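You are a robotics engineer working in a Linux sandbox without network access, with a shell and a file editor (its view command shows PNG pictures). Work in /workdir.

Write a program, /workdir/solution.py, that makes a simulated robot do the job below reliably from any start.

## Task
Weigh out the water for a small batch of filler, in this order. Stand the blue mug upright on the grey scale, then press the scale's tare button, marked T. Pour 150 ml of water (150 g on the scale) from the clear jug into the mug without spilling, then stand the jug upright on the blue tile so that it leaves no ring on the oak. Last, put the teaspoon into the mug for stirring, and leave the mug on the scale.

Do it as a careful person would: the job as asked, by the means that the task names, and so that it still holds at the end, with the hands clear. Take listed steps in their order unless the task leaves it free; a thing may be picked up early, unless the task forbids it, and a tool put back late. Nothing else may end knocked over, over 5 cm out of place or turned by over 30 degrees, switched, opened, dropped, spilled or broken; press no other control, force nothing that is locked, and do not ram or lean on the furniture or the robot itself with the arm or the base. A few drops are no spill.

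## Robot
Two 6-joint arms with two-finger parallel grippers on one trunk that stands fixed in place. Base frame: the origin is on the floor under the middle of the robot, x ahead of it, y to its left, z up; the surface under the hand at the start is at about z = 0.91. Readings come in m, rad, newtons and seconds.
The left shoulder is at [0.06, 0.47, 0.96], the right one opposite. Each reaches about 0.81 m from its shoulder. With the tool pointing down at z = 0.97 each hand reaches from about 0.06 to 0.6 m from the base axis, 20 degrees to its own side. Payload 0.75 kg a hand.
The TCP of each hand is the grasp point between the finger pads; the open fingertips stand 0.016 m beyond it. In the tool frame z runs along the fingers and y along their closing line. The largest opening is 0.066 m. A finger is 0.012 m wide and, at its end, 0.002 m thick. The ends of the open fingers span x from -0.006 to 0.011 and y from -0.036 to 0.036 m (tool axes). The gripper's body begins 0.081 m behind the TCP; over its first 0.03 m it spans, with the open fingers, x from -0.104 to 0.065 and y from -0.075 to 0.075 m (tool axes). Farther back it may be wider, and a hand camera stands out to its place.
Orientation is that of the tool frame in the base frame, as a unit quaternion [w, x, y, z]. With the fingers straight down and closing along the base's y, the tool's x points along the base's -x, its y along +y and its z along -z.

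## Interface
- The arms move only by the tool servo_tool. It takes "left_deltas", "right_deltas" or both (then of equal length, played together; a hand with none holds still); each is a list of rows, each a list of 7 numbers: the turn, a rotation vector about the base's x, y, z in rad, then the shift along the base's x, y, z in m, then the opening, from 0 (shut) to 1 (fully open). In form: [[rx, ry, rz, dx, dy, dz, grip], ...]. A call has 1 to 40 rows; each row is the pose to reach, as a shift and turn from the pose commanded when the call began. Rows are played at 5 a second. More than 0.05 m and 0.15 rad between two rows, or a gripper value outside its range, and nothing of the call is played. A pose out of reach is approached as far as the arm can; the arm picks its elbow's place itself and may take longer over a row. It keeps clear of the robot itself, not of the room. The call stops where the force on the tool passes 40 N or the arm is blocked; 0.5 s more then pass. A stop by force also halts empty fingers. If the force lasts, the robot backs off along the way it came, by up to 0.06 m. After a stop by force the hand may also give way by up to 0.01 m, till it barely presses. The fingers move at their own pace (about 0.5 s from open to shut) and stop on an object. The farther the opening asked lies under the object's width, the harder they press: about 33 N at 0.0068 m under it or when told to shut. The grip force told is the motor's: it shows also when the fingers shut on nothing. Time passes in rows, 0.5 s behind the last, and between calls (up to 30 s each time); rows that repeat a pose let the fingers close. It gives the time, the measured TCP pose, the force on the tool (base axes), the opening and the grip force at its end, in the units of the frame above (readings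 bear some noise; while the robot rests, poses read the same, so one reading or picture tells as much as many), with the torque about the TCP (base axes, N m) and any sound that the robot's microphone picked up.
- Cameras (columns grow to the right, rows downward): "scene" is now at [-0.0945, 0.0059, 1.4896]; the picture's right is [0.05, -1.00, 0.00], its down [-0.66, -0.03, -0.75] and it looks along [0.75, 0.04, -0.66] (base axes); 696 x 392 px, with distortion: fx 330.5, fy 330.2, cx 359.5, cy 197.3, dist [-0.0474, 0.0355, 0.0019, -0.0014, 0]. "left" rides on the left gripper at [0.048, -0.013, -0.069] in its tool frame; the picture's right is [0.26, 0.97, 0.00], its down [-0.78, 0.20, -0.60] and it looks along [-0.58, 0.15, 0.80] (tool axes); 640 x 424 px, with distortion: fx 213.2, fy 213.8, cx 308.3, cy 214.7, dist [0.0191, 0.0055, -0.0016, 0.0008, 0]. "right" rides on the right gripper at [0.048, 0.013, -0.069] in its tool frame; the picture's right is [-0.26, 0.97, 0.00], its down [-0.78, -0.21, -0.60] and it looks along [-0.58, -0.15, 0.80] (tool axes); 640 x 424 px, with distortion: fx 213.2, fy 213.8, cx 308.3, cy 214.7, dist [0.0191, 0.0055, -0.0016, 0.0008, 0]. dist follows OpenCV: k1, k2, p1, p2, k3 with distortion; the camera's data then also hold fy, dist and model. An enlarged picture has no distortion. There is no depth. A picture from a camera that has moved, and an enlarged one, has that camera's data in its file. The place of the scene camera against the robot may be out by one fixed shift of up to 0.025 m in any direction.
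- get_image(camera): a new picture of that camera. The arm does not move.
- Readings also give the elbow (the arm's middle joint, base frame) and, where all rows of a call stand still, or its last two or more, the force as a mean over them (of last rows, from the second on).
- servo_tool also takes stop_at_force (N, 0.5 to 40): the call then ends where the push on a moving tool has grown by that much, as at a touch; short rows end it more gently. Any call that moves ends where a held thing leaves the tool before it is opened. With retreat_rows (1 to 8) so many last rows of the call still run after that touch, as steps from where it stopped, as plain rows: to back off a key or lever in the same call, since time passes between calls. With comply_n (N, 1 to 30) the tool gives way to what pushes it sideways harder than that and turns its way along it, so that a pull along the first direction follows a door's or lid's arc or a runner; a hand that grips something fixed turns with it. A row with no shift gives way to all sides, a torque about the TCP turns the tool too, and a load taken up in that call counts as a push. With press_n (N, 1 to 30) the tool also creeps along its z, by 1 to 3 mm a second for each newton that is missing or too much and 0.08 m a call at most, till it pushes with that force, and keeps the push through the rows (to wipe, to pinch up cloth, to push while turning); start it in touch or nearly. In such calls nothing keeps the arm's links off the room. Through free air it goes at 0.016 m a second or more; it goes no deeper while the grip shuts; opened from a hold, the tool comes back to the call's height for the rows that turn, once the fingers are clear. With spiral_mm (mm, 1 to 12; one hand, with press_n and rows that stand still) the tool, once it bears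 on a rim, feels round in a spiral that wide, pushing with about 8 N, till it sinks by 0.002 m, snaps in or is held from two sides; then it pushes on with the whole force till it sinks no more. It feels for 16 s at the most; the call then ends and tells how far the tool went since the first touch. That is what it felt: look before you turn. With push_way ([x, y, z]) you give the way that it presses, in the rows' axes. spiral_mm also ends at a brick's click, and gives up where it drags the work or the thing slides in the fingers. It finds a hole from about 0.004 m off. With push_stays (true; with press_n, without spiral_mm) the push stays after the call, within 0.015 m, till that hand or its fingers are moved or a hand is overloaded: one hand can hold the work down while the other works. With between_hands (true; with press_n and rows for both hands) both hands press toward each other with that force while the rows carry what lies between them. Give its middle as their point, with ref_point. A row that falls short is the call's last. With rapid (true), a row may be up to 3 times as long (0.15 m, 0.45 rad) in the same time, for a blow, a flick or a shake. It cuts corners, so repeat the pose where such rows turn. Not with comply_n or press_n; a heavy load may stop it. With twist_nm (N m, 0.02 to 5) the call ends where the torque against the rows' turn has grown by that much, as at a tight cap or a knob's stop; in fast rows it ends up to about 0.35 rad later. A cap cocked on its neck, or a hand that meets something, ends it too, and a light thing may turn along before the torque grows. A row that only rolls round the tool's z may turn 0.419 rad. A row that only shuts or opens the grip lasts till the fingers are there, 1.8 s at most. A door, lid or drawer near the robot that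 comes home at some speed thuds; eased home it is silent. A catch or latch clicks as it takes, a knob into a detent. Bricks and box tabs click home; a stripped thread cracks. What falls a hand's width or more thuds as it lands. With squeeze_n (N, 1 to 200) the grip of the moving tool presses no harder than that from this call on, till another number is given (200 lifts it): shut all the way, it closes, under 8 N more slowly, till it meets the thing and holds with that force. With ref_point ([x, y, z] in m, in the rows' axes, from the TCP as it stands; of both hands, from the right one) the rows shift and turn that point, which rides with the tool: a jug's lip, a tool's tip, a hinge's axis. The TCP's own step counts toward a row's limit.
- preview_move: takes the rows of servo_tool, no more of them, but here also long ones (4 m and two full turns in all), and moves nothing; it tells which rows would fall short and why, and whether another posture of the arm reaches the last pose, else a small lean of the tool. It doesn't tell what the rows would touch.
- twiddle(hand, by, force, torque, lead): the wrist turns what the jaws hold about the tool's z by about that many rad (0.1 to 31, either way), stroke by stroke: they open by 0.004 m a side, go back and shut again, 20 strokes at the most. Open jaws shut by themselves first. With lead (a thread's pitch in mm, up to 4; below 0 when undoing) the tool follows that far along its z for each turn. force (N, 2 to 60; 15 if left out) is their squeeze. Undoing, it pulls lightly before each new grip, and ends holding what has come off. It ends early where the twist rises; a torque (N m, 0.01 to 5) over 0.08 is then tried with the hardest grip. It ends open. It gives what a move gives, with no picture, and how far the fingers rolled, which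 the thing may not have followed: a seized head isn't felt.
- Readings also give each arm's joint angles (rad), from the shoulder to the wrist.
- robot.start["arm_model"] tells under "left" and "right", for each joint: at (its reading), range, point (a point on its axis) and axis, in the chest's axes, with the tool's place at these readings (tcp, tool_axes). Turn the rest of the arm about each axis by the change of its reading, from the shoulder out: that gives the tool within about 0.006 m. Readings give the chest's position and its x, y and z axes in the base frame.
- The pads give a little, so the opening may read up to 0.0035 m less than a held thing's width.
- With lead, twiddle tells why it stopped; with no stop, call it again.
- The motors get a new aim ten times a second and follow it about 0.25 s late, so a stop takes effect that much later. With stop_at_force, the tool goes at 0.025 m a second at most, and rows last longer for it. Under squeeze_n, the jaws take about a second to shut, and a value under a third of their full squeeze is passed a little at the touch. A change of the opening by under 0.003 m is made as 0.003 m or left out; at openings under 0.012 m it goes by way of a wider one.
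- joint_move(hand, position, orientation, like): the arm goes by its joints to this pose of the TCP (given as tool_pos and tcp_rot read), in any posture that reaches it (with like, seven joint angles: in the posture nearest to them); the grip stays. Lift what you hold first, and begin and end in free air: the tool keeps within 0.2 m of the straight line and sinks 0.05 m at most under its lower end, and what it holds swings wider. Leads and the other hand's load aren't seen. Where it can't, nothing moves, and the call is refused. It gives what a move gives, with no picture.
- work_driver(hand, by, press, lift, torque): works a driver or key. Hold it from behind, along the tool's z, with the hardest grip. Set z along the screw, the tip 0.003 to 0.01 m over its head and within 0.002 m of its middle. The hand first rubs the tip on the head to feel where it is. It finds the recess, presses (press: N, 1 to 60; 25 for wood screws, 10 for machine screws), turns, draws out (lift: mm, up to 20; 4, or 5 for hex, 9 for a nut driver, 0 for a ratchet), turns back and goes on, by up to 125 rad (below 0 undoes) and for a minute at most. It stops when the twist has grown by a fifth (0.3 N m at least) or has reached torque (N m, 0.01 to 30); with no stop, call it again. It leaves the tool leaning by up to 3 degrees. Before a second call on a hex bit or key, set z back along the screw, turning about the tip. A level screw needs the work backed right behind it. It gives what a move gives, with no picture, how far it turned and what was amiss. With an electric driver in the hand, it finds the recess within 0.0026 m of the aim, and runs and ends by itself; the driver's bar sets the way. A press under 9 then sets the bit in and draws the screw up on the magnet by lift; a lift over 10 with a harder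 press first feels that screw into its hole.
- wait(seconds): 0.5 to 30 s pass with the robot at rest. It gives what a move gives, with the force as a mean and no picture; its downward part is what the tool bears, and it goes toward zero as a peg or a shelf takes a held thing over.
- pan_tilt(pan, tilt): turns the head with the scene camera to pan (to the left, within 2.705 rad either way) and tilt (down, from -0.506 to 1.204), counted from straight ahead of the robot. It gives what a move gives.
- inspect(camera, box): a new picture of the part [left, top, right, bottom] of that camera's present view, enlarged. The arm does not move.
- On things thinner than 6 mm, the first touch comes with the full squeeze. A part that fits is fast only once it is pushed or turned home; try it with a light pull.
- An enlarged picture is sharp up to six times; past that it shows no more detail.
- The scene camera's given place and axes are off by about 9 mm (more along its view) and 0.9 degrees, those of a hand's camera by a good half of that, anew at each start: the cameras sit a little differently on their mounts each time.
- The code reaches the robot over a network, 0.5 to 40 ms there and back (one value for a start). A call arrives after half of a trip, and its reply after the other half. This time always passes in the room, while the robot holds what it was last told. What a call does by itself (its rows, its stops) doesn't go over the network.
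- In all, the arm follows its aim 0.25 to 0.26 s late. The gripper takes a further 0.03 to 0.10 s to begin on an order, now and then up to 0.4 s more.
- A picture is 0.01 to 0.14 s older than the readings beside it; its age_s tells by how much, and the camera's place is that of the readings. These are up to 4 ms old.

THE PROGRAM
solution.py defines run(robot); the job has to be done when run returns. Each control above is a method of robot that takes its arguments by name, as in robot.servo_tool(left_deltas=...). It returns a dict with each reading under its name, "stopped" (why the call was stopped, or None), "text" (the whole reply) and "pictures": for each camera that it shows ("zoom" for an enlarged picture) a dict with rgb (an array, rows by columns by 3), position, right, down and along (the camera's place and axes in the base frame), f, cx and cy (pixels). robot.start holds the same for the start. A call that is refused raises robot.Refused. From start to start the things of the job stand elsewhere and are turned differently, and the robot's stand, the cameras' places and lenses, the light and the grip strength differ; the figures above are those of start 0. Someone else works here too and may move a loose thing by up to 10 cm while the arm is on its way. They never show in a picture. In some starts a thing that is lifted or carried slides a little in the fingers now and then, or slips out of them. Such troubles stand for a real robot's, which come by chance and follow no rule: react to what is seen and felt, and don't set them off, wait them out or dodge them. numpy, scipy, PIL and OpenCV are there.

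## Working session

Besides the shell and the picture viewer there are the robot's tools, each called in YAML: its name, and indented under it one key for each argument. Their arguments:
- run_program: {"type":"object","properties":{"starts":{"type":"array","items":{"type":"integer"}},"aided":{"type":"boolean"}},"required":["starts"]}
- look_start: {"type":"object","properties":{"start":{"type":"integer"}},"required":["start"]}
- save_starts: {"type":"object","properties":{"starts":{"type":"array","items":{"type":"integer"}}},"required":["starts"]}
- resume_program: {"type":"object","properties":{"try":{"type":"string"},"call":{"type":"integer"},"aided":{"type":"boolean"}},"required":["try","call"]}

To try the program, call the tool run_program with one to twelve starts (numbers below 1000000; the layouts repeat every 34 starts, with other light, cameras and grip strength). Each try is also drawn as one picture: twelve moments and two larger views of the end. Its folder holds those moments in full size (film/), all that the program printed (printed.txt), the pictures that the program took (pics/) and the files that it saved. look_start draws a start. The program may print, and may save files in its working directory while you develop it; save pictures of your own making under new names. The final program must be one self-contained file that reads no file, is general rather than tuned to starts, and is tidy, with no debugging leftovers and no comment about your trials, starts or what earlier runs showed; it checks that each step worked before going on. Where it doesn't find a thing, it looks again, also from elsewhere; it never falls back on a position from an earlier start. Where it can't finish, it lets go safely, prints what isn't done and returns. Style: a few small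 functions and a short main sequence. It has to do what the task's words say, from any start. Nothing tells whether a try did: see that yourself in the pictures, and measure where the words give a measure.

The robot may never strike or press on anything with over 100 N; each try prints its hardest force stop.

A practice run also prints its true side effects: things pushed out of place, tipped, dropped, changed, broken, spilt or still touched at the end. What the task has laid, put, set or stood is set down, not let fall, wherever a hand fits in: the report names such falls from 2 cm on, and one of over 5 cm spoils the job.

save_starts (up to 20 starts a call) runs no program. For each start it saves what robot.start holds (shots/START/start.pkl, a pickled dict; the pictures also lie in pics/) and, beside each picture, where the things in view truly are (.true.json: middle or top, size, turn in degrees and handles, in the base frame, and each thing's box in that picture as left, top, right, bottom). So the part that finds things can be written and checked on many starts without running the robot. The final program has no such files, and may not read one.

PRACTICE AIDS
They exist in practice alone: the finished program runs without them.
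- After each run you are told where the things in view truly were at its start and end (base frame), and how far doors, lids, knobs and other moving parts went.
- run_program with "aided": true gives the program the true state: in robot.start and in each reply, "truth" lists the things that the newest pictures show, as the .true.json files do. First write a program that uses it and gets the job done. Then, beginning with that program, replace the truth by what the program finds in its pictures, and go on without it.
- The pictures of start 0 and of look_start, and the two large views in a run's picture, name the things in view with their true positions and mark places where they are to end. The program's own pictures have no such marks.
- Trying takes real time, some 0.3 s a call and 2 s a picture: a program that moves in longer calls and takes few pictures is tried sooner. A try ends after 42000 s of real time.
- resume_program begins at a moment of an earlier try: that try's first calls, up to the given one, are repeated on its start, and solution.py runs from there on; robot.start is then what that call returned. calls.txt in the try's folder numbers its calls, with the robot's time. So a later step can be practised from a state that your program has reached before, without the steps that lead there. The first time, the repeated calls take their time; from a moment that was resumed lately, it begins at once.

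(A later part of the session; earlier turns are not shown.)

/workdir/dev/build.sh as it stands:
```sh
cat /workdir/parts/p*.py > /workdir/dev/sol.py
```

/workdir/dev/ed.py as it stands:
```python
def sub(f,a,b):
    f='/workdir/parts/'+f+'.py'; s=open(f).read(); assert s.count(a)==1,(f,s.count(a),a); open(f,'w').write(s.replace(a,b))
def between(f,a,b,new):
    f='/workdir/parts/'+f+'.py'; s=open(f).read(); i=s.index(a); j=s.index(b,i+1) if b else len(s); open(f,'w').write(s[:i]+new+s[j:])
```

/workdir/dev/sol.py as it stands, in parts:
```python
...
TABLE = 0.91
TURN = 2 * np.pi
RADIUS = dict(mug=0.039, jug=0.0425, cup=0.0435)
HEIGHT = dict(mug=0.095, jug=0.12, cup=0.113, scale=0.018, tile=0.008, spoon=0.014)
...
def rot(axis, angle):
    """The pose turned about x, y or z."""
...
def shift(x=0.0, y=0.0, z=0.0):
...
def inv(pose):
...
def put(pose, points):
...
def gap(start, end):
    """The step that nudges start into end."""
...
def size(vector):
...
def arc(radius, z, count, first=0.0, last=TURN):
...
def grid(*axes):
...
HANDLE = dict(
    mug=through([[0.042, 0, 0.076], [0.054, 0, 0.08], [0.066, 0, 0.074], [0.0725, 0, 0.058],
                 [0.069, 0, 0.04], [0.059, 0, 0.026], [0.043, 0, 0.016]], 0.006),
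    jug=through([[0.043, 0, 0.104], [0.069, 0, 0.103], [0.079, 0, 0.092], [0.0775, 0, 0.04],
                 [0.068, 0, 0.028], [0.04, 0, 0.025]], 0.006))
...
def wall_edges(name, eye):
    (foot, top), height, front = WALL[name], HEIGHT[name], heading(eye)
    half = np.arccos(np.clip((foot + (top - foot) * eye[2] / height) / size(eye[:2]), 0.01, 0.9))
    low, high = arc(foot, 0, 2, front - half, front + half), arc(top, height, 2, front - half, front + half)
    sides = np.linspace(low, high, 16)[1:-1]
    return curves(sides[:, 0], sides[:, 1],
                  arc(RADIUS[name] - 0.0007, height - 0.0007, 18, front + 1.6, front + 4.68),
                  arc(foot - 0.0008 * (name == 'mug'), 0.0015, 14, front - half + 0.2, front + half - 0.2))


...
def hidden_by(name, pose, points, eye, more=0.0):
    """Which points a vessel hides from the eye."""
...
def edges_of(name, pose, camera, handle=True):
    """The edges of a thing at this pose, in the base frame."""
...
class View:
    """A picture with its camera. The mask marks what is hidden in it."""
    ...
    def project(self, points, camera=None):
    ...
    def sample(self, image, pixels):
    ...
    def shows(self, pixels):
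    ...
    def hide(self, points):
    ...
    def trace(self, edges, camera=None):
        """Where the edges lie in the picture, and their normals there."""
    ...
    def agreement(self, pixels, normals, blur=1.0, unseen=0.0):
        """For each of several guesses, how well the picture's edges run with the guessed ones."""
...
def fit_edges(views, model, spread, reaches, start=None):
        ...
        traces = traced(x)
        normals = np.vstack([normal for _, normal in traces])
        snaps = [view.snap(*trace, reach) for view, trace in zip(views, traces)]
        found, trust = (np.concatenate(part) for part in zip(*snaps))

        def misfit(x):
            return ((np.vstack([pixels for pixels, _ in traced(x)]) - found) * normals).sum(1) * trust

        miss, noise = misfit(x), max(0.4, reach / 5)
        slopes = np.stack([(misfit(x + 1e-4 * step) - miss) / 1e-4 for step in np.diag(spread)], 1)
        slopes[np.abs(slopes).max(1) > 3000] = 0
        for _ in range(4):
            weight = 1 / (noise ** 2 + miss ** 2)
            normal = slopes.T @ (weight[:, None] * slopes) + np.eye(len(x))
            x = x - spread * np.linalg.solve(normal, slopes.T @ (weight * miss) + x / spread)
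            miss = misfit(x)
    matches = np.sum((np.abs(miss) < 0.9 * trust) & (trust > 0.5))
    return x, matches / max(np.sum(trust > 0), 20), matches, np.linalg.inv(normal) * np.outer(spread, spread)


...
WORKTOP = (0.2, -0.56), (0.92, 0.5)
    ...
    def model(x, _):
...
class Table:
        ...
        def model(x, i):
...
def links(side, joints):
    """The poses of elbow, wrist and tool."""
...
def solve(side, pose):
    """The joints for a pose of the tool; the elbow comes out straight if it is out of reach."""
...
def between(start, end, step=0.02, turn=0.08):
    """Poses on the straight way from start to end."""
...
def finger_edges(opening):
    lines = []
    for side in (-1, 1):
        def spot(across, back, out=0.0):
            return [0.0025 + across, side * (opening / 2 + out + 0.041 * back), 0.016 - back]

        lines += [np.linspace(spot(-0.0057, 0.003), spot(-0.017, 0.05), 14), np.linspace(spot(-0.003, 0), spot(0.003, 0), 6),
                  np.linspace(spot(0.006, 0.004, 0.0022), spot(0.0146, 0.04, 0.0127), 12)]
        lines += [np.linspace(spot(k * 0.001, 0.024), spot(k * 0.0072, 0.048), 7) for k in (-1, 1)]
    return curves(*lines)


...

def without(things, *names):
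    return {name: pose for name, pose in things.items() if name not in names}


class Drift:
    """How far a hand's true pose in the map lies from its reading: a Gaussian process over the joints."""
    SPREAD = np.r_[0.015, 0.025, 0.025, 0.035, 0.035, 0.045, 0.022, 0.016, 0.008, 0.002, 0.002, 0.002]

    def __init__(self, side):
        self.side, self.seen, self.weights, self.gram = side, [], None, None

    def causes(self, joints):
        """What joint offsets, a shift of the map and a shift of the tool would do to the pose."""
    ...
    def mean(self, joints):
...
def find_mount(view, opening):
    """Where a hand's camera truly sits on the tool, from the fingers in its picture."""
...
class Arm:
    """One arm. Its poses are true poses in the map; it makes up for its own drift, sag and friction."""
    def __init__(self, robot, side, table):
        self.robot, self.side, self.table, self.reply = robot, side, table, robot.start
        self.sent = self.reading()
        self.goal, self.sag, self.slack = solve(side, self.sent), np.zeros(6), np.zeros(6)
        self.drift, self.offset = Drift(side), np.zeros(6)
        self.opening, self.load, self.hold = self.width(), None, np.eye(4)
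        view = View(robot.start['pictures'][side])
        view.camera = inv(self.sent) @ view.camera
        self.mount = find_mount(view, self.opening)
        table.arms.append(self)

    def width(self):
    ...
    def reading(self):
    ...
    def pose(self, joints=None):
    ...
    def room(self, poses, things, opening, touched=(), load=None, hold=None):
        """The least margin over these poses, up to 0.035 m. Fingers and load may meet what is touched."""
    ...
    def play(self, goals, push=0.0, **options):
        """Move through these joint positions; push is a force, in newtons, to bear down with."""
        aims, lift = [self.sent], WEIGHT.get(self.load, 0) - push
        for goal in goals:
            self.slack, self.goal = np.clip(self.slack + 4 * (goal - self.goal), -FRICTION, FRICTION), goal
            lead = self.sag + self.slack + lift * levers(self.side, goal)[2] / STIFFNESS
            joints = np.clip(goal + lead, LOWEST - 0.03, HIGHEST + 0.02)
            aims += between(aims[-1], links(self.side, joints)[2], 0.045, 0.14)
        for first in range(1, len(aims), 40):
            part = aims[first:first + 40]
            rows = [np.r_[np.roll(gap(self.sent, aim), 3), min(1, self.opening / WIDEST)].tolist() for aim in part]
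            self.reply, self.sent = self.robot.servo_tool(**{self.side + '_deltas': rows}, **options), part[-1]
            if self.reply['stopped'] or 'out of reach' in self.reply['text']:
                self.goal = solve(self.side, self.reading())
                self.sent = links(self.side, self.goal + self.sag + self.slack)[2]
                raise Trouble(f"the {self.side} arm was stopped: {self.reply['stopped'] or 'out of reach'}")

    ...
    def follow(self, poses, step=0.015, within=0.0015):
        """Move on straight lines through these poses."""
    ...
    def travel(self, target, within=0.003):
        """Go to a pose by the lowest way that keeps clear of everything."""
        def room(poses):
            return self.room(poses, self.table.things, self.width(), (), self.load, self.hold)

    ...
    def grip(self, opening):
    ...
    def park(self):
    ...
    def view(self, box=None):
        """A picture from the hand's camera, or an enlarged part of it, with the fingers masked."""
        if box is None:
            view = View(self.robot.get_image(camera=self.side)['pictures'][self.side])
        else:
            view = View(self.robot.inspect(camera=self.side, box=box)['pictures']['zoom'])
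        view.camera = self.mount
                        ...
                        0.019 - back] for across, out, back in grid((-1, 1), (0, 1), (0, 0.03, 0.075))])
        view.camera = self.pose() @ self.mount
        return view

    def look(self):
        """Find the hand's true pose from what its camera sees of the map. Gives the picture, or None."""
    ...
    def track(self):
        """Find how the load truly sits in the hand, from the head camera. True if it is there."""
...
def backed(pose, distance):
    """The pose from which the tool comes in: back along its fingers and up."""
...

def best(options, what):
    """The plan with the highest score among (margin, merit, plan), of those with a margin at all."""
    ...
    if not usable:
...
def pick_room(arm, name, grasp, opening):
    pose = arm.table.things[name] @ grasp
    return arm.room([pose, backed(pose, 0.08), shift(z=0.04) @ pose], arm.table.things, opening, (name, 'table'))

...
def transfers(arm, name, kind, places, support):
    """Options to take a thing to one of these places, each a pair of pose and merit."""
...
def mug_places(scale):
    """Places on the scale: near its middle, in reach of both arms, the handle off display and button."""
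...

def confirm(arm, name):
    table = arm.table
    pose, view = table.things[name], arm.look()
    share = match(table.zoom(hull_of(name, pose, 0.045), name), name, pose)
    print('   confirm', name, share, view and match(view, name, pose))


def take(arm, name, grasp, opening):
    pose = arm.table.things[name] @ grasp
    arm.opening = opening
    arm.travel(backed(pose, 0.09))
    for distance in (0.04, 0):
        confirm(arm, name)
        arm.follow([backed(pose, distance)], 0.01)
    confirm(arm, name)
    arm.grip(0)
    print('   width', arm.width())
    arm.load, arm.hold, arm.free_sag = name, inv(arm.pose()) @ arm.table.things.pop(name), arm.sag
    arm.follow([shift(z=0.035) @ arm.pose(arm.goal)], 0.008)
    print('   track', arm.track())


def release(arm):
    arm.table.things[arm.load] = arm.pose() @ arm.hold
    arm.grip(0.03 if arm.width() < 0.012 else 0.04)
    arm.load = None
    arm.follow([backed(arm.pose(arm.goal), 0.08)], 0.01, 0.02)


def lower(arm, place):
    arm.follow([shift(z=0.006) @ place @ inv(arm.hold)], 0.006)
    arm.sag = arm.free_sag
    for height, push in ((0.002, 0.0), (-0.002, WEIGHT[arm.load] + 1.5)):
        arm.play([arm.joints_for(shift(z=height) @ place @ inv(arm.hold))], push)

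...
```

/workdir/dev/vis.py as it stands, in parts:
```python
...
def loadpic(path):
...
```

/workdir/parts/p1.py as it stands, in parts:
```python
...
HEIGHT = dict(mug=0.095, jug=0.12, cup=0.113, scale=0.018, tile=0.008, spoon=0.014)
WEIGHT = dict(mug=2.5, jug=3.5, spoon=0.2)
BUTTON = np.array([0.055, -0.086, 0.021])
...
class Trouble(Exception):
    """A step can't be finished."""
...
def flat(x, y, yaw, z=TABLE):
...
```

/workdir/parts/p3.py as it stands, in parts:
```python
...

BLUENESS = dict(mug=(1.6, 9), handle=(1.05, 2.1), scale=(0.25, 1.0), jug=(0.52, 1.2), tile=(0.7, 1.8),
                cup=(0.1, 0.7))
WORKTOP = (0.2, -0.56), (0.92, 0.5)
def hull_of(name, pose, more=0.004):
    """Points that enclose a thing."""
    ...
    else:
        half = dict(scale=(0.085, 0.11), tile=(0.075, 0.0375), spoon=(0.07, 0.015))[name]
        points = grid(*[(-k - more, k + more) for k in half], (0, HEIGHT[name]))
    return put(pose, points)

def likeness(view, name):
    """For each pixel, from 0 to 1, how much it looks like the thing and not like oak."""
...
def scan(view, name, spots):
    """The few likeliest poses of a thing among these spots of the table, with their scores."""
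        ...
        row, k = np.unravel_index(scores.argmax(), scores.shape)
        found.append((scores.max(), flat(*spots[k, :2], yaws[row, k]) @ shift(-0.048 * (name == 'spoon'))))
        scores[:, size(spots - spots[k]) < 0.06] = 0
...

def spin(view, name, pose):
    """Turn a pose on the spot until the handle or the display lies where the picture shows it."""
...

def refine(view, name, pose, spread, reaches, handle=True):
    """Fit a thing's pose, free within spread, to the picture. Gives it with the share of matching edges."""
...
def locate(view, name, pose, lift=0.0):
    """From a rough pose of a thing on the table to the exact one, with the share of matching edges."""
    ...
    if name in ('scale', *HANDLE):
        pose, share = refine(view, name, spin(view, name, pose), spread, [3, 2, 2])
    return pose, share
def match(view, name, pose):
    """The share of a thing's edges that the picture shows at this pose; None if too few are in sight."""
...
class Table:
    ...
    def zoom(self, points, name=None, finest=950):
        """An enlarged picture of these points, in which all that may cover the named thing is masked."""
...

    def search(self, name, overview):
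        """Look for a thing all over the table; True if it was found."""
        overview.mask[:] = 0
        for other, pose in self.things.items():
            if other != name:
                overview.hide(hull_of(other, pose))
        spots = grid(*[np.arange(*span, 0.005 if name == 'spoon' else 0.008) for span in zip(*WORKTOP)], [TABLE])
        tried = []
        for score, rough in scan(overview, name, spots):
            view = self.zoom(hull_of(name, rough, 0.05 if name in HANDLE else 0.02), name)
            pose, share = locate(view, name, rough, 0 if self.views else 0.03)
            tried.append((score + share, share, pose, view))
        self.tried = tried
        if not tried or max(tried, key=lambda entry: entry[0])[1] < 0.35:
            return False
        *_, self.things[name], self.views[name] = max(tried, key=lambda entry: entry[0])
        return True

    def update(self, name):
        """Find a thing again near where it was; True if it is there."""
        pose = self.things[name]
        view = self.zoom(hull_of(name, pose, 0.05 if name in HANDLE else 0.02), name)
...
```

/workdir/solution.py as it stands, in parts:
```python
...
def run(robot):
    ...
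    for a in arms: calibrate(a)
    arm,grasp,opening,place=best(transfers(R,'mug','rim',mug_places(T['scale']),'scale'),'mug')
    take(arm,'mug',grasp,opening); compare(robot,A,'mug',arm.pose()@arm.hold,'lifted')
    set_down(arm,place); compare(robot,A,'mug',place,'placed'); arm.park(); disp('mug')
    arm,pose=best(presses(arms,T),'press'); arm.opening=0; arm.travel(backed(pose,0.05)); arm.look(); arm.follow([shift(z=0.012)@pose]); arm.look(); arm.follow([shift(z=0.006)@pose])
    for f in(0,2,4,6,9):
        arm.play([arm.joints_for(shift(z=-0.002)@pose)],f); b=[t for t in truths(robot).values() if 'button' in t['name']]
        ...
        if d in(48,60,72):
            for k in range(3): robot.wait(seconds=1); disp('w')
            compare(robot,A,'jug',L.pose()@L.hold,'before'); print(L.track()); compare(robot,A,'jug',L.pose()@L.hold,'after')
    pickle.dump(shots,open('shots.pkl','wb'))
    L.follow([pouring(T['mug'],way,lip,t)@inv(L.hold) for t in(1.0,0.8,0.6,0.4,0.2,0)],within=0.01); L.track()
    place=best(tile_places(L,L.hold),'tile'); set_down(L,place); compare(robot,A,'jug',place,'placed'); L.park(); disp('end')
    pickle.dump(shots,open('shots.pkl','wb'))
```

run_program:
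  starts: [10]
  aided: true

```text
start 10: the program crashed; ended at 109 s after 83 calls; force stops 1, the hardest at 40 N; side effects: scale tare is still touched; picture: runs/010_start10/film.png
truly, at the start (base frame, m): mug middle [0.521, -0.221, 0.957], turned -173.0 degrees; batch scale middle [0.542, -0.028, 0.919], turned -77.0 degrees; batch scale tare button middle [0.471, -0.101, 0.929], slid to -0.0 (shut 0.0, open 0.002); gauging jug middle [0.4, 0.346, 0.97], turned 105.0 degrees; navy wall tile middle [0.577, 0.346, 0.914], turned 73.0 degrees; teaspoon middle [0.306, 0.04, 0.917], turned 175.0 degrees
truly, at the end (base frame, m): mug middle [0.465, -0.224, 0.957], turned -172.0 degrees; batch scale middle [0.542, -0.028, 0.919], turned -77.0 degrees; batch scale tare button middle [0.471, -0.101, 0.928], slid to 0.0015 (shut 0.0, open 0.002); gauging jug middle [0.4, 0.346, 0.97], turned 105.0 degrees; navy wall tile middle [0.577, 0.346, 0.914], turned 73.0 degrees; teaspoon middle [0.306, 0.04, 0.917], turned 175.0 degrees; filler powder pot middle [0.73, -0.058, 0.965], turned 90.0 degrees
truly, parts that move: batch scale tare button slides from 0 (shut) to 2 (open) mm: -0 at the start, -0 to 2 on the way, 1.5 at the end
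      settle [-0.5  0.4  8.7] -> [-1.6  0.7  2.1] 2s sag [  1. -16. -13.  -3.  -1.   3.]
   confirm mug 0.7340425531914894 None
      settle [ 0.3 -0.7 -1.2] -> [ 0.3 -0.7 -1.2] 0s sag [  1. -16. -13.  -3.  -1.   3.]
   confirm mug 0.15053763440860216 None
      settle [ 0.5  0.2 -3.2] -> [-0.4  0.4  1.2] 1s sag [  3. -14. -10.  -8.  -7.   7.]
   confirm mug 0.18823529411764706 None
   width 0.0
      settle [-2.7 -2.4 -6.5] -> [0.9 0.2 0.7] 1s sag [  3. -14.   3. -18.  -1.  10.]
   track False
   # lifted mug belief-truth [56.2 -0.1 37.2] yaw -174/-172 tilt 0.5/0
      settle [ -0.4   2.4 -13.4] -> [-0.2 -0.4 -0.9] 1s sag [ -3.  17. -16.  21.  23. -19.]
      settle [-1.2  1.9 -2.7] -> [-0.  -0.2  0.9] 3s sag [-3.  3. -2.  7. 16. -2.]
   # placed mug belief-truth [ 78.5 213.3  18.5] yaw 126/-172 tilt 0.0/0
      settle [-0.9 -2.4 -4.4] -> [ 0.3  0.7 -0.1] 1s sag [ -5. -14. -10.  10.   1.  -4.]
      settle [-0.2  0.9  1.5] -> [0.4 0.6 1.1] 2s sag [ -4. -21.  -9.   5.   2.  -9.]
      settle [ 0.5  0.8 -0.1] -> [ 0.5  0.8 -0.1] 0s sag [ -4. -21.  -9.   5.   2.  -9.]
push 0 [ -0.3  -1.3  -1.7 -10.2  -7.5   1.1] [13.0, 14.4, 10.8] 0.002 []
push 2 [ -0.4  -1.4  -1.8 -10.5  -9.5   1. ] [12.2, 13.1, 14.0] 0.002 []
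push 4 [-0.4 -1.5 -1.9 -8.7 -9.8  3.2] [9.6, 10.9, 16.5] 0.002 []
push 6 [-0.3 -1.5 -1.9 -8.7 -9.8  3.2] [13.9, 14.5, 24.9] 0.002 []
Traceback (most recent call last):
  File "solution.py", line 19, in run
    arm.play([arm.joints_for(shift(z=-0.002)@pose)],f); b=[t for t in truths(robot).values() if 'button' in t['name']]
    ~~~~~~~~^^^^^^^^^^^^^^^^^^^^^^^^^^^^^^^^^^^^^^^^^^
  File "/workdir/dev/sol.py", line 727, in play
    raise Trouble(f"the {self.side} arm was stopped: {self.reply['stopped'] or 'out of reach'}")
sol.Trouble: the right arm was stopped: stopped in row 1 (right hand): the force on the tool passed its limit at 40 N (the readings are from after the stop); the commanded pose is now the measured one
```

```bash
cd /workdir; ls runs/010_start10/pics/*right.png; wc -l parts/*; python3 dev/montage.py pics/m.png 3 0.85 $(ls runs/010_start10/pics/*right.png | sed -n 2,7p)
```

```text
runs/010_start10/pics/000_right.png
runs/010_start10/pics/025_right.png
runs/010_start10/pics/027_right.png
runs/010_start10/pics/035_right.png
runs/010_start10/pics/038_right.png
runs/010_start10/pics/043_right.png
runs/010_start10/pics/076_right.png
runs/010_start10/pics/082_right.png
  101 parts/p1.py
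  198 parts/p2.py
  176 parts/p3.py
  164 parts/p4.py
  183 parts/p5.py
  119 parts/p6.py
   70 parts/p7.py
 1011 total
```

View /workdir/pics/m.png

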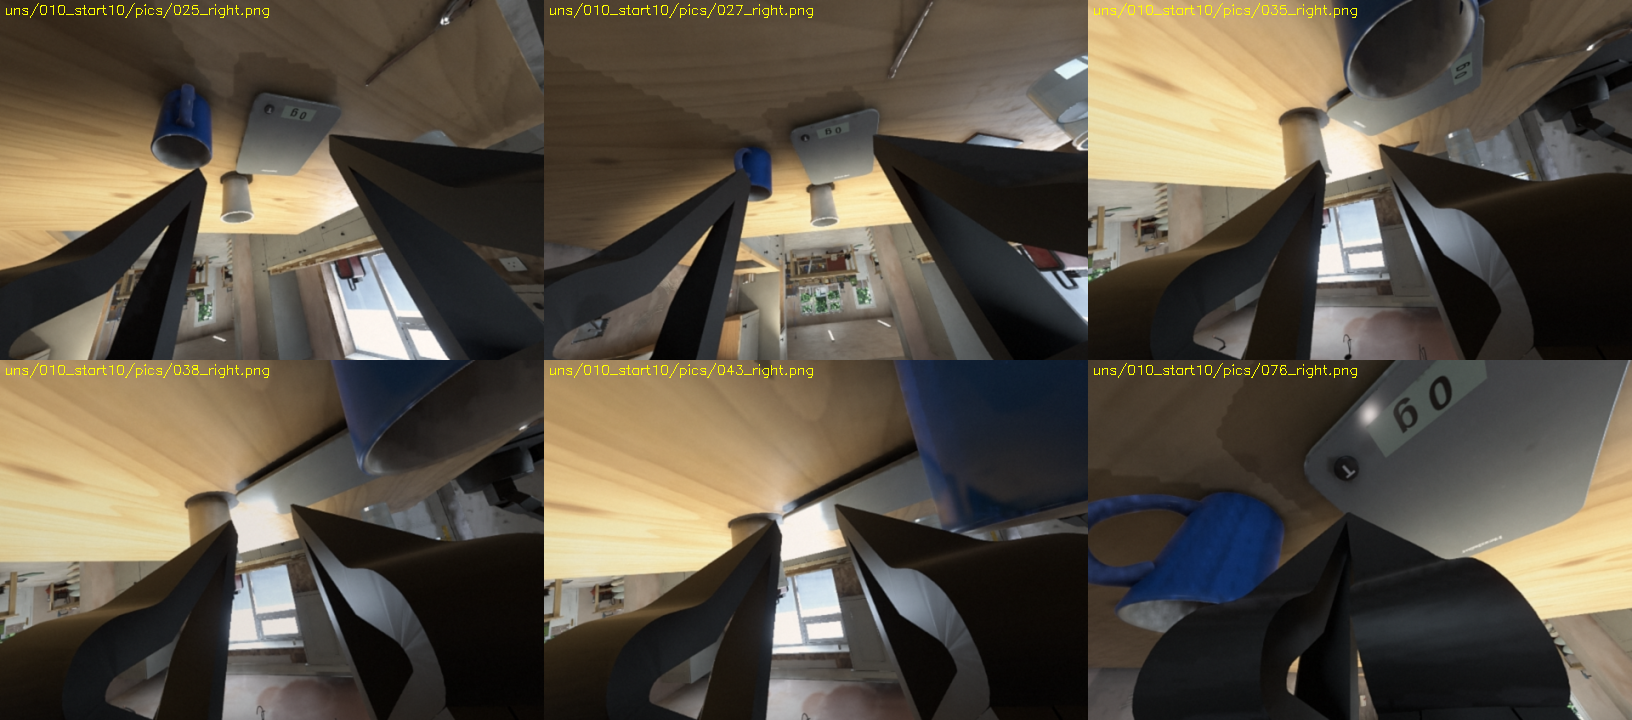

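```bash
cd /workdir; python3 - <<'E'
import sys; sys.path.insert(0,'dev')
from ed import *
sub('p2',"""                  arc(RADIUS[name] - 0.0007, height - 0.0007, 18, front + 1.6, front + 4.68),
""","""                  arc(RADIUS[name] - 0.0007, height - 0.0007, 20, front + 1.6, front + 4.68),
                  arc(RADIUS[name] - 0.0018, height, 14 if name == 'mug' else 6, front - 1.3, front + 1.3),
""")
sub('p2',"        miss, noise = misfit(x), max(0.4, reach / 5)\n","""        blur = np.concatenate([view.focal[0] * 0.0005 / size(edges[:, :3] - camera[:3, 3])
                               for i, view in enumerate(views) for camera, edges in [model(x, i)]])
        miss, noise = misfit(x), np.hypot(max(0.35, reach / 5), blur)
""")
sub('p2',"(np.abs(miss) < 0.9 * trust)","(np.abs(miss) < np.hypot(0.7, blur) * trust)")
between('p5',"        for side in (-1, 1):\n            view.hide(","        view.camera = self.pose() @ self.mount","""        for side, stretch in product((-1, 1), (((0, 0.005), (0.03, 0.017)), ((0.03, 0.017), (0.05, 0.04), (0.075, 0.05)))):
            view.hide([[0.0025 + across * (0.007 + 0.25 * back), side * (self.width() / 2 + out), 0.019 - back]
                       for back, thick in stretch for across, out in grid((-1, 1), (-0.002, thick))])
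""")
sub('p5',"""                self.goal = solve(self.side, self.reading())
                self.sent = links(self.side, self.goal + self.sag + self.slack)[2]
""","""                self.sent = self.reading()
                self.goal = solve(self.side, self.sent)
""")
E
sh dev/build.sh; cat > dev/t19.py <<'E'
import sys; sys.path.insert(0,'/workdir/dev')
from sol import *
import sol, vis, json
ims=[]
class Rb:
    def get_image(s,camera): return dict(pictures={camera:s.p})
a=Arm.__new__(Arm); a.robot=Rb(); a.side='right'; a.pose=lambda:np.eye(4)
p=vis.loadpic('runs/010_start10/pics/000_right.png'); v=View(p); v.camera=inv(shift(0.3004,-0.4699,1.1584)@rot('y',np.pi))@v.camera; a.mount=find_mount(v,0.066)
for n,w in(('025',.066),('038',.03),('076',0)):
    a.robot.p=vis.loadpic(f'runs/010_start10/pics/{n}_right.png'); a.width=lambda:w; v=a.view(); im=v.rgb[...,::-1].copy(); im[v.mask>0,2]+=50; ims.append(im)
cv2.imwrite('pics/m.png',cv2.resize(np.hstack(ims),None,fx=.8,fy=.8))
E
python3 dev/t19.py; OMP_NUM_THREADS=1 python3 dev/t11.py | sort -n | cut -c1-200
```

```text
0  sc[0.84](1 -1 0) mu[0.61](-0 -3 -0) ju[0.47 0.16](-1 2 2) ti[0.98](0 1 -0) cu[0.85 0.06] sp[0.86](1 -2 -0) 1.8
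1  sc[0.68](-1 0 0) mu[0.53](1 -3 -170) ju[0.60](1 1 -1) ti[0.71](-1 2 0) cu[0.82] sp[0.74 0.41 0.12](-0 -1 1) 1.9
2  sc[0.89](-1 -0 0) mu[0.68](-0 -2 1) ju[0.65 0.16](-0 2 1) ti[1.00](1 1 -0) cu[0.26 0.88] sp[0.54 0.12](-7 -2 5) 2.1
4  sc[0.61](-0 -2 -1) mu[0.54](0 -2 0) ju[0.59 0.24](-1 2 2) ti[0.18 0.42 0.65](1 2 -0) cu[0.28 0.85] sp[0.56 0.44 0.40](-2 0 -0) 2.1
5  sc[0.75](-1 0 1) mu[0.65](-1 -3 -0) ju[0.56 0.16](2 -1 -1) ti[0.69](1 3 0) cu[0.84 0.29] sp[0.75 0.33 0.30](-1 -3 1) 2.0
6  sc[0.76](0 -0 0) mu[0.66](-1 -0 -0) ju[0.60 0.16](-1 -0 3) ti[0.61](2 1 -1) cu[0.81 0.25] sp[0.72](0 -1 -1) 2.0
8  sc[0.82](0 -1 -0) mu[0.69](1 -0 0) ju[0.53 0.11 0.16](-3 1 -1) ti[0.94](2 0 -0) cu[0.38 0.84] sp[0.67 0.42 0.30](-4 1 -5) 2.3
9  sc[0.71](-1 -1 0) mu[0.60](0 -2 13) ju[0.57](-0 0 0) ti[1.00](2 2 1) cu[0.82 0.24] sp[0.82](-1 -4 1) 1.8
10  sc[0.63](-1 -2 1) mu[0.61](1 -4 -0) ju[0.57 0.22](1 4 -0) ti[0.70](-1 1 0) cu[0.79 0.09] sp[0.84 0.28 0.37](2 -2 0) 2.0
11  sc[0.78](0 -0 -0) mu[0.67](-0 -2 -1) ju[0.48 0.28](-1 2 2) ti[0.93](1 1 0) cu[0.87 0.22] sp[0.75 0.14 0.33](1 -3 1) 2.3
12  sc[0.68](-0 -1 -0) mu[0.64](-0 -2 -1) ju[0.62](-2 1 2) ti[0.65](3 1 -0) cu[0.87 0.19] sp[0.81 0.19 0.30](-0 -3 1) 2.3
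13  sc[0.60](-2 -0 -1) mu[0.69](1 -1 -1) ju[0.64](-0 1 -0) ti[0.78](1 1 -0) cu[0.88 0.22] sp[0.79 0.11](-2 -2 0) 1.8
14  sc[0.61](1 0 -0) mu[0.52](-1 -2 0) ju[0.47](-2 -0 0) ti[0.82](2 2 -1) cu[0.24 0.87] sp[0.70 0.40](0 -1 1) 1.7
15  sc[0.76](-1 0 -0) mu[0.65](0 -0 1) ju[0.62](-3 -0 1) ti[0.82](4 0 1) cu[0.88 0.22] sp[0.60 0.19 0.18](-1 -0 0) 2.2
16  sc[0.81](-1 -0 0) mu[0.67](1 -3 51) ju[0.53 0.20](1 3 1) ti[0.83](-1 1 -1) cu[0.85 0.25] sp[0.77 0.25](-1 -4 -1) 1.9
17  sc[0.79](-1 -0 0) mu[0.67](1 -2 -0) ju[0.54](-2 0 0) ti[0.77](2 2 1) cu[0.10 0.84] sp[0.70 0.37 0.47](-2 -1 1) 2.1
18  sc[0.73](-0 -1 -1) mu[0.52](0 -1 1) ju[0.57](-1 0 0) ti[0.86](1 1 -0) cu[0.87 0.28] sp[0.75 0.37 0.35](-1 -1 0) 2.2
19  sc[0.64](-1 -0 1) mu[0.57](0 -0 1) ju[0.54 0.16](0 -0 48) ti[0.60](1 1 0) cu[0.87 0.21] sp[0.72 0.28](0 -4 0) 2.1
37  sc[0.71](-1 -0 0) mu[0.67](-0 -3 -0) ju[0.53](-0 1 1) ti[0.58](1 2 0) cu[0.85 0.32] sp[0.53 0.37](-1 -1 0) 2.3
41  sc[0.79](-1 -0 0) mu[0.80](1 -3 1) ju[0.57 0.12 0.07](0 3 1) ti[0.81](-0 1 -0) cu[0.35 0.85] sp[0.58](-3 -0 -4) 2.2
```

View /workdir/pics/m.png

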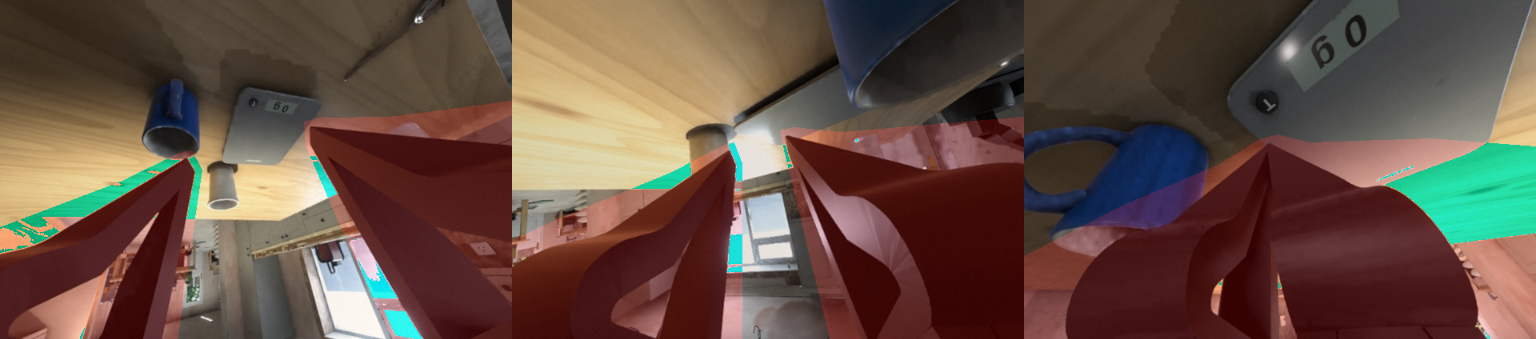

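```bash
cd /workdir; python3 - <<'E'
import sys; sys.path.insert(0,'dev')
from ed import *
sub('p5',"""            view.hide([[0.0025 + across * (0.007 + 0.25 * back), side * (self.width() / 2 + out), 0.019 - back]
                       for back, thick in stretch for across, out in grid((-1, 1), (-0.002, thick))])""",
"""            view.hide([[0.0025 + across * (0.007 + flare * back), side * (self.width() / 2 + out), 0.018 - back]
                       for back, thick in stretch for out, flare in ((-0.002, 0.25), (thick, 0.05)) for across in (-1, 1)])""")
sub('p5',"return self.room(poses, self.table.things, self.width(), (), self.load, self.hold)","return self.room(poses, self.table.things, max(self.width(), self.opening), (), self.load, self.hold)")
between('p3','def spin(','def refine','''def spin(views, name, pose, bonus=0.0):
    """Turn a pose on the spot until handle or display lies where the pictures show it; bonus favours staying."""
    poses = [pose @ rot('z', turn) for turn in np.arange(0, TURN, np.pi if name == 'scale' else 0.05)]
    scores = np.zeros(len(poses))
    for view in views:
        scores += view.agreement(*view.trace(np.array([edges_of(name, p, view.camera) for p in poses])), 1.2, 0.15)
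    if name == 'mug':
        view, points = views[0], np.vstack([put(p, HANDLE[name]) for p in poses])
        blue = view.sample(view.colour, view.project(points))[:, 0, 1] - view.oak
        paler = np.abs(blue / np.percentile(blue, 90) - 0.57) < 0.2
        seen = view.shows(view.project(points)) & ~hidden_by(name, pose, points, view.camera[:3, 3], 0.002)
        scores += ((2 * paler - 1) * seen).reshape(len(poses), -1).mean(1) / 2
    scores[0] += bonus
    return poses[scores.argmax()]


''')
sub('p3',"spin(view, name, pose), spread","spin([view], name, pose), spread")
sub('p3',"dict(mug=(1.6, 9), handle=(1.05, 2.1), scale=(0.25, 1.0), jug=(0.52, 1.2), tile=(0.7, 1.8),\n                cup=(0.1, 0.7))","dict(mug=(1.6, 9), scale=(0.25, 1.0), jug=(0.52, 1.2), tile=(0.7, 1.8), cup=(0.1, 0.7))")
sub('p3',"flat(*spots[k, :2], yaws[row, k]) @","shift(*spots[k]) @ rot('z', yaws[row, k]) @")
between('p3','    def search(self','    def update','''    def search(self, name, overview):
        """Look for a thing all over the table; True if it was found."""
        overview.mask[:] = 0
        spots = grid(*[np.arange(*span, 0.005 if name == 'spoon' else 0.008) for span in zip(*WORKTOP)], [TABLE])
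        for other, pose in without(self.things, name).items():
            if BASE.get(name) == other:
                spots[lies_on(other, pose, spots), 2] += HEIGHT[other]
            else:
                overview.hide(hull_of(other, pose))
        tried = []
        for score, rough in scan(overview, name, spots):
            view = self.zoom(hull_of(name, rough, 0.05 if name in HANDLE else 0.02), name)
            pose, share = locate(view, name, rough, 0 if self.views else 0.03)
            tried.append((score + share, share, pose, view))
        self.tried = tried
        tried = [entry for entry in tried if entry[1] > (0.6 if name == 'cup' else 0.36)]
        if tried:
            *_, self.things[name], self.views[name] = max(tried, key=lambda entry: entry[0])
        return bool(tried)

''')
sub('p3','def likeness(','''def lies_on(name, pose, points, inset=0.0):
    return (np.abs(put(inv(pose), points)[..., :2]) < np.array(HALF[name]) - inset).all(-1)


def without(things, *names):
    return {name: pose for name, pose in things.items() if name not in names}


def likeness(''')
sub('p3',"""        half = dict(scale=(0.085, 0.11), tile=(0.075, 0.0375), spoon=(0.07, 0.015))[name]
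        points = grid(*[(-k - more, k + more) for k in half], (0, HEIGHT[name]))""","""        points = grid(*[(-k - more, k + more) for k in HALF[name]], (0, HEIGHT[name]))""")
sub('p1',"WEIGHT =","HALF = dict(scale=(0.085, 0.11), tile=(0.075, 0.0375), spoon=(0.07, 0.015))\nBASE = dict(mug='scale', jug='tile')\nWEIGHT =")
between('p4','def without','class Drift','')
sub('p6',"""    return arm.room([pose, backed(pose, 0.08), shift(z=0.04) @ pose]""","""    return arm.room([pose, backed(pose, 0.035), hover(pose), shift(z=0.04) @ pose]""")
sub('p6','def best(','''def hover(pose):
    """The pose from which the hand's camera has a good look at what the tool is to meet."""
    return shift(z=0.012) @ pose @ shift(z=-0.095)


def best(''')
between('p7','def confirm','def release','''def confirm(arm, name):
    """With the hand close to a thing, make sure that it is still where the map has it."""
    table, pose = arm.table, arm.table.things[name]
    views = [view for view in (table.zoom(hull_of(name, pose, 0.045), name), arm.look()) if view]
    shares = [share for share in (match(view, name, pose) for view in views) if share is not None]
    print('   confirm', name, np.round(shares, 2).tolist(), len(views))
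    if max(shares, default=1) < 0.33:
        raise Trouble(f'the {name} is no longer where it was')
    return views


def take(arm, name, grasp, opening):
    """Close in on a thing, grip it and lift it."""
    table, pose = arm.table, arm.table.things[name] @ grasp
    arm.opening = opening
    arm.travel(hover(pose))
    views = confirm(arm, name)
    if name in HANDLE:
        turned = spin(views, name, table.things[name], 0.04)
        if abs(gap(table.things[name], turned)[5]) > 0.25:
            table.things[name] = turned
            raise Trouble(f'the handle of the {name} points elsewhere')
    for distance in (0.035, 0):
        arm.follow([backed(pose, distance)], 0.01)
        confirm(arm, name)
    arm.grip(0)
    print('   width', arm.width())
    arm.load, arm.hold, arm.free_sag = name, inv(grasp), arm.sag
    del table.things[name]
    arm.follow([shift(z=0.035) @ arm.pose(arm.goal)], 0.008)
    print('   track', arm.track())


''')
E
sh dev/build.sh; OMP_NUM_THREADS=1 python3 dev/t11.py | sort -n | sed 's/.* mu\(\[[^)]*)\).*/\1/' | tr '\n' ' '
python3 - <<'E'
s=open('/workdir/solution.py').read()
s=s.replace("""    arm,grasp,opening,place=best(transfers(R,'mug','rim',mug_places(T['scale']),'scale'),'mug')
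    take(arm,'mug',grasp,opening); compare""","""    for k in range(3):
        try:
            arm,grasp,opening,place=best(transfers(R,'mug','rim',mug_places(T['scale']),'scale'),'mug')
            take(arm,'mug',grasp,opening); break
        except Trouble as e:
            print(e); R.follow([backed(R.pose(R.goal),0.06)],within=0.02); R.park(); table.search('mug',table.zoom(grid(*zip(*WORKTOP), [TABLE, TABLE + 0.1])))
    compare""").replace("for f in(0,2,4,6,9):","for f in(0,2):")
open('/workdir/solution.py','w').write(s)
E
```

```text
[0.61](-0 -3 -0) [0.58](1 -3 1) [0.68](-0 -2 1) [0.54](0 -2 0) [0.67](-1 -3 -3) [0.79](-1 -0 167) [0.69](1 -0 0) [0.60](0 -2 13) [0.61](1 -4 -0) [0.67](-0 -2 -1) [0.64](-0 -2 -1) [0.69](1 -1 -1) [0.52](-1 -2 0) [0.65](0 -0 1) [0.67](1 -3 51) [0.67](1 -2 -0) [0.52](0 -1 1) [0.57](0 -0 1) [0.67](-0 -3 -0) [0.80](1 -3 1) 
```

run_program:
  starts: [10]
  aided: true

```text
start 10: the program crashed; ended at 75 s after 56 calls; force stops 1, the hardest at 40 N; side effects: mug blue is still touched; mug blue does not stay where it was left; picture: runs/011_start10/film.png
truly, at the start (base frame, m): mug middle [0.521, -0.221, 0.957], turned -173.0 degrees; batch scale middle [0.542, -0.028, 0.919], turned -77.0 degrees; batch scale tare button middle [0.471, -0.101, 0.929], slid to -0.0 (shut 0.0, open 0.002); gauging jug middle [0.4, 0.346, 0.97], turned 105.0 degrees; navy wall tile middle [0.577, 0.346, 0.914], turned 73.0 degrees; teaspoon middle [0.306, 0.04, 0.917], turned 175.0 degrees
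truly, at the end (base frame, m): mug middle [0.543, -0.009, 0.98], turned 126.0 degrees; batch scale middle [0.542, -0.028, 0.919], turned -77.0 degrees; batch scale tare button middle [0.471, -0.101, 0.929], slid to -0.0 (shut 0.0, open 0.002); gauging jug middle [0.4, 0.346, 0.97], turned 105.0 degrees; navy wall tile middle [0.577, 0.346, 0.914], turned 73.0 degrees; teaspoon middle [0.306, 0.04, 0.917], turned 175.0 degrees; filler powder pot middle [0.73, -0.058, 0.965], turned 90.0 degrees
truly, parts that move: batch scale tare button slides from 0 (shut) to 2 (open) mm: -0 at the start, -0 to -0 on the way, -0 at the end
      settle [0.1 1.3 6.8] -> [-0.7 -1.1 -0.1] 2s sag [  5. -13. -13.  -7.   0.   6.]
   confirm mug [0.56, 0.61] 2
      settle [ 1.9 -1.  -0.2] -> [-0.3 -0.8 -0.2] 1s sag [  5.  -6. -24.  -8.   6.   9.]
   confirm mug [0.56, 0.88] 2
      settle [ 0.5 -2.5 -0.4] -> [-0.8  0.3  0.4] 1s sag [  2.  -6. -20.  -8.   4.   6.]
   confirm mug [0.62] 1
   width 0.0077
      settle [-4.1  1.5  1.6] -> [ 0.8  0.7 -0.1] 2s sag [  2. -18.   4.  -5.   3.   6.]
   track True
   # lifted mug belief-truth [-2.  -3.2  2.9] yaw -176/-176 tilt 7.6/8
      settle [  1.6   1.9 -10.4] -> [-0.1 -0.5 -1.3] 1s sag [ -1.  14. -35.  10.  28.  -2.]
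Traceback (most recent call last):
  File "solution.py", line 21, in run
    set_down(arm,place); compare(robot,A,'mug',place,'placed'); arm.park(); disp('mug')
    ~~~~~~~~^^^^^^^^^^^
  File "/workdir/dev/sol.py", line 1037, in set_down
    lower(arm, place)
    ~~~~~^^^^^^^^^^^^
  File "/workdir/dev/sol.py", line 1027, in lower
    arm.follow([shift(z=0.006) @ place @ inv(arm.hold)], 0.006)
    ~~~~~~~~~~^^^^^^^^^^^^^^^^^^^^^^^^^^^^^^^^^^^^^^^^^^^^^^^^^
  File "/workdir/dev/sol.py", line 760, in follow
    self.settle(within)
    ~~~~~~~~~~~^^^^^^^^
  File "solution.py", line 8, in settle
    m0=gap(s.reading(),links(s.side,s.goal)[2]); t=s.reply['time']; st(s,within); m=gap(s.reading(),links(s.side,s.goal)[2])
                                                                    ~~^^^^^^^^^^
  File "/workdir/dev/sol.py", line 752, in settle
    self.play([self.goal])
    ~~~~~~~~~^^^^^^^^^^^^^
  File "/workdir/dev/sol.py", line 740, in play
    raise Trouble(f"the {self.side} arm was stopped: {self.reply['stopped'] or 'out of reach'}")
sol.Trouble: the right arm was stopped: stopped in row 1 (right hand): the force on the tool passed its limit at 40 N (the readings are from after the stop); the commanded pose is now the measured one
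```

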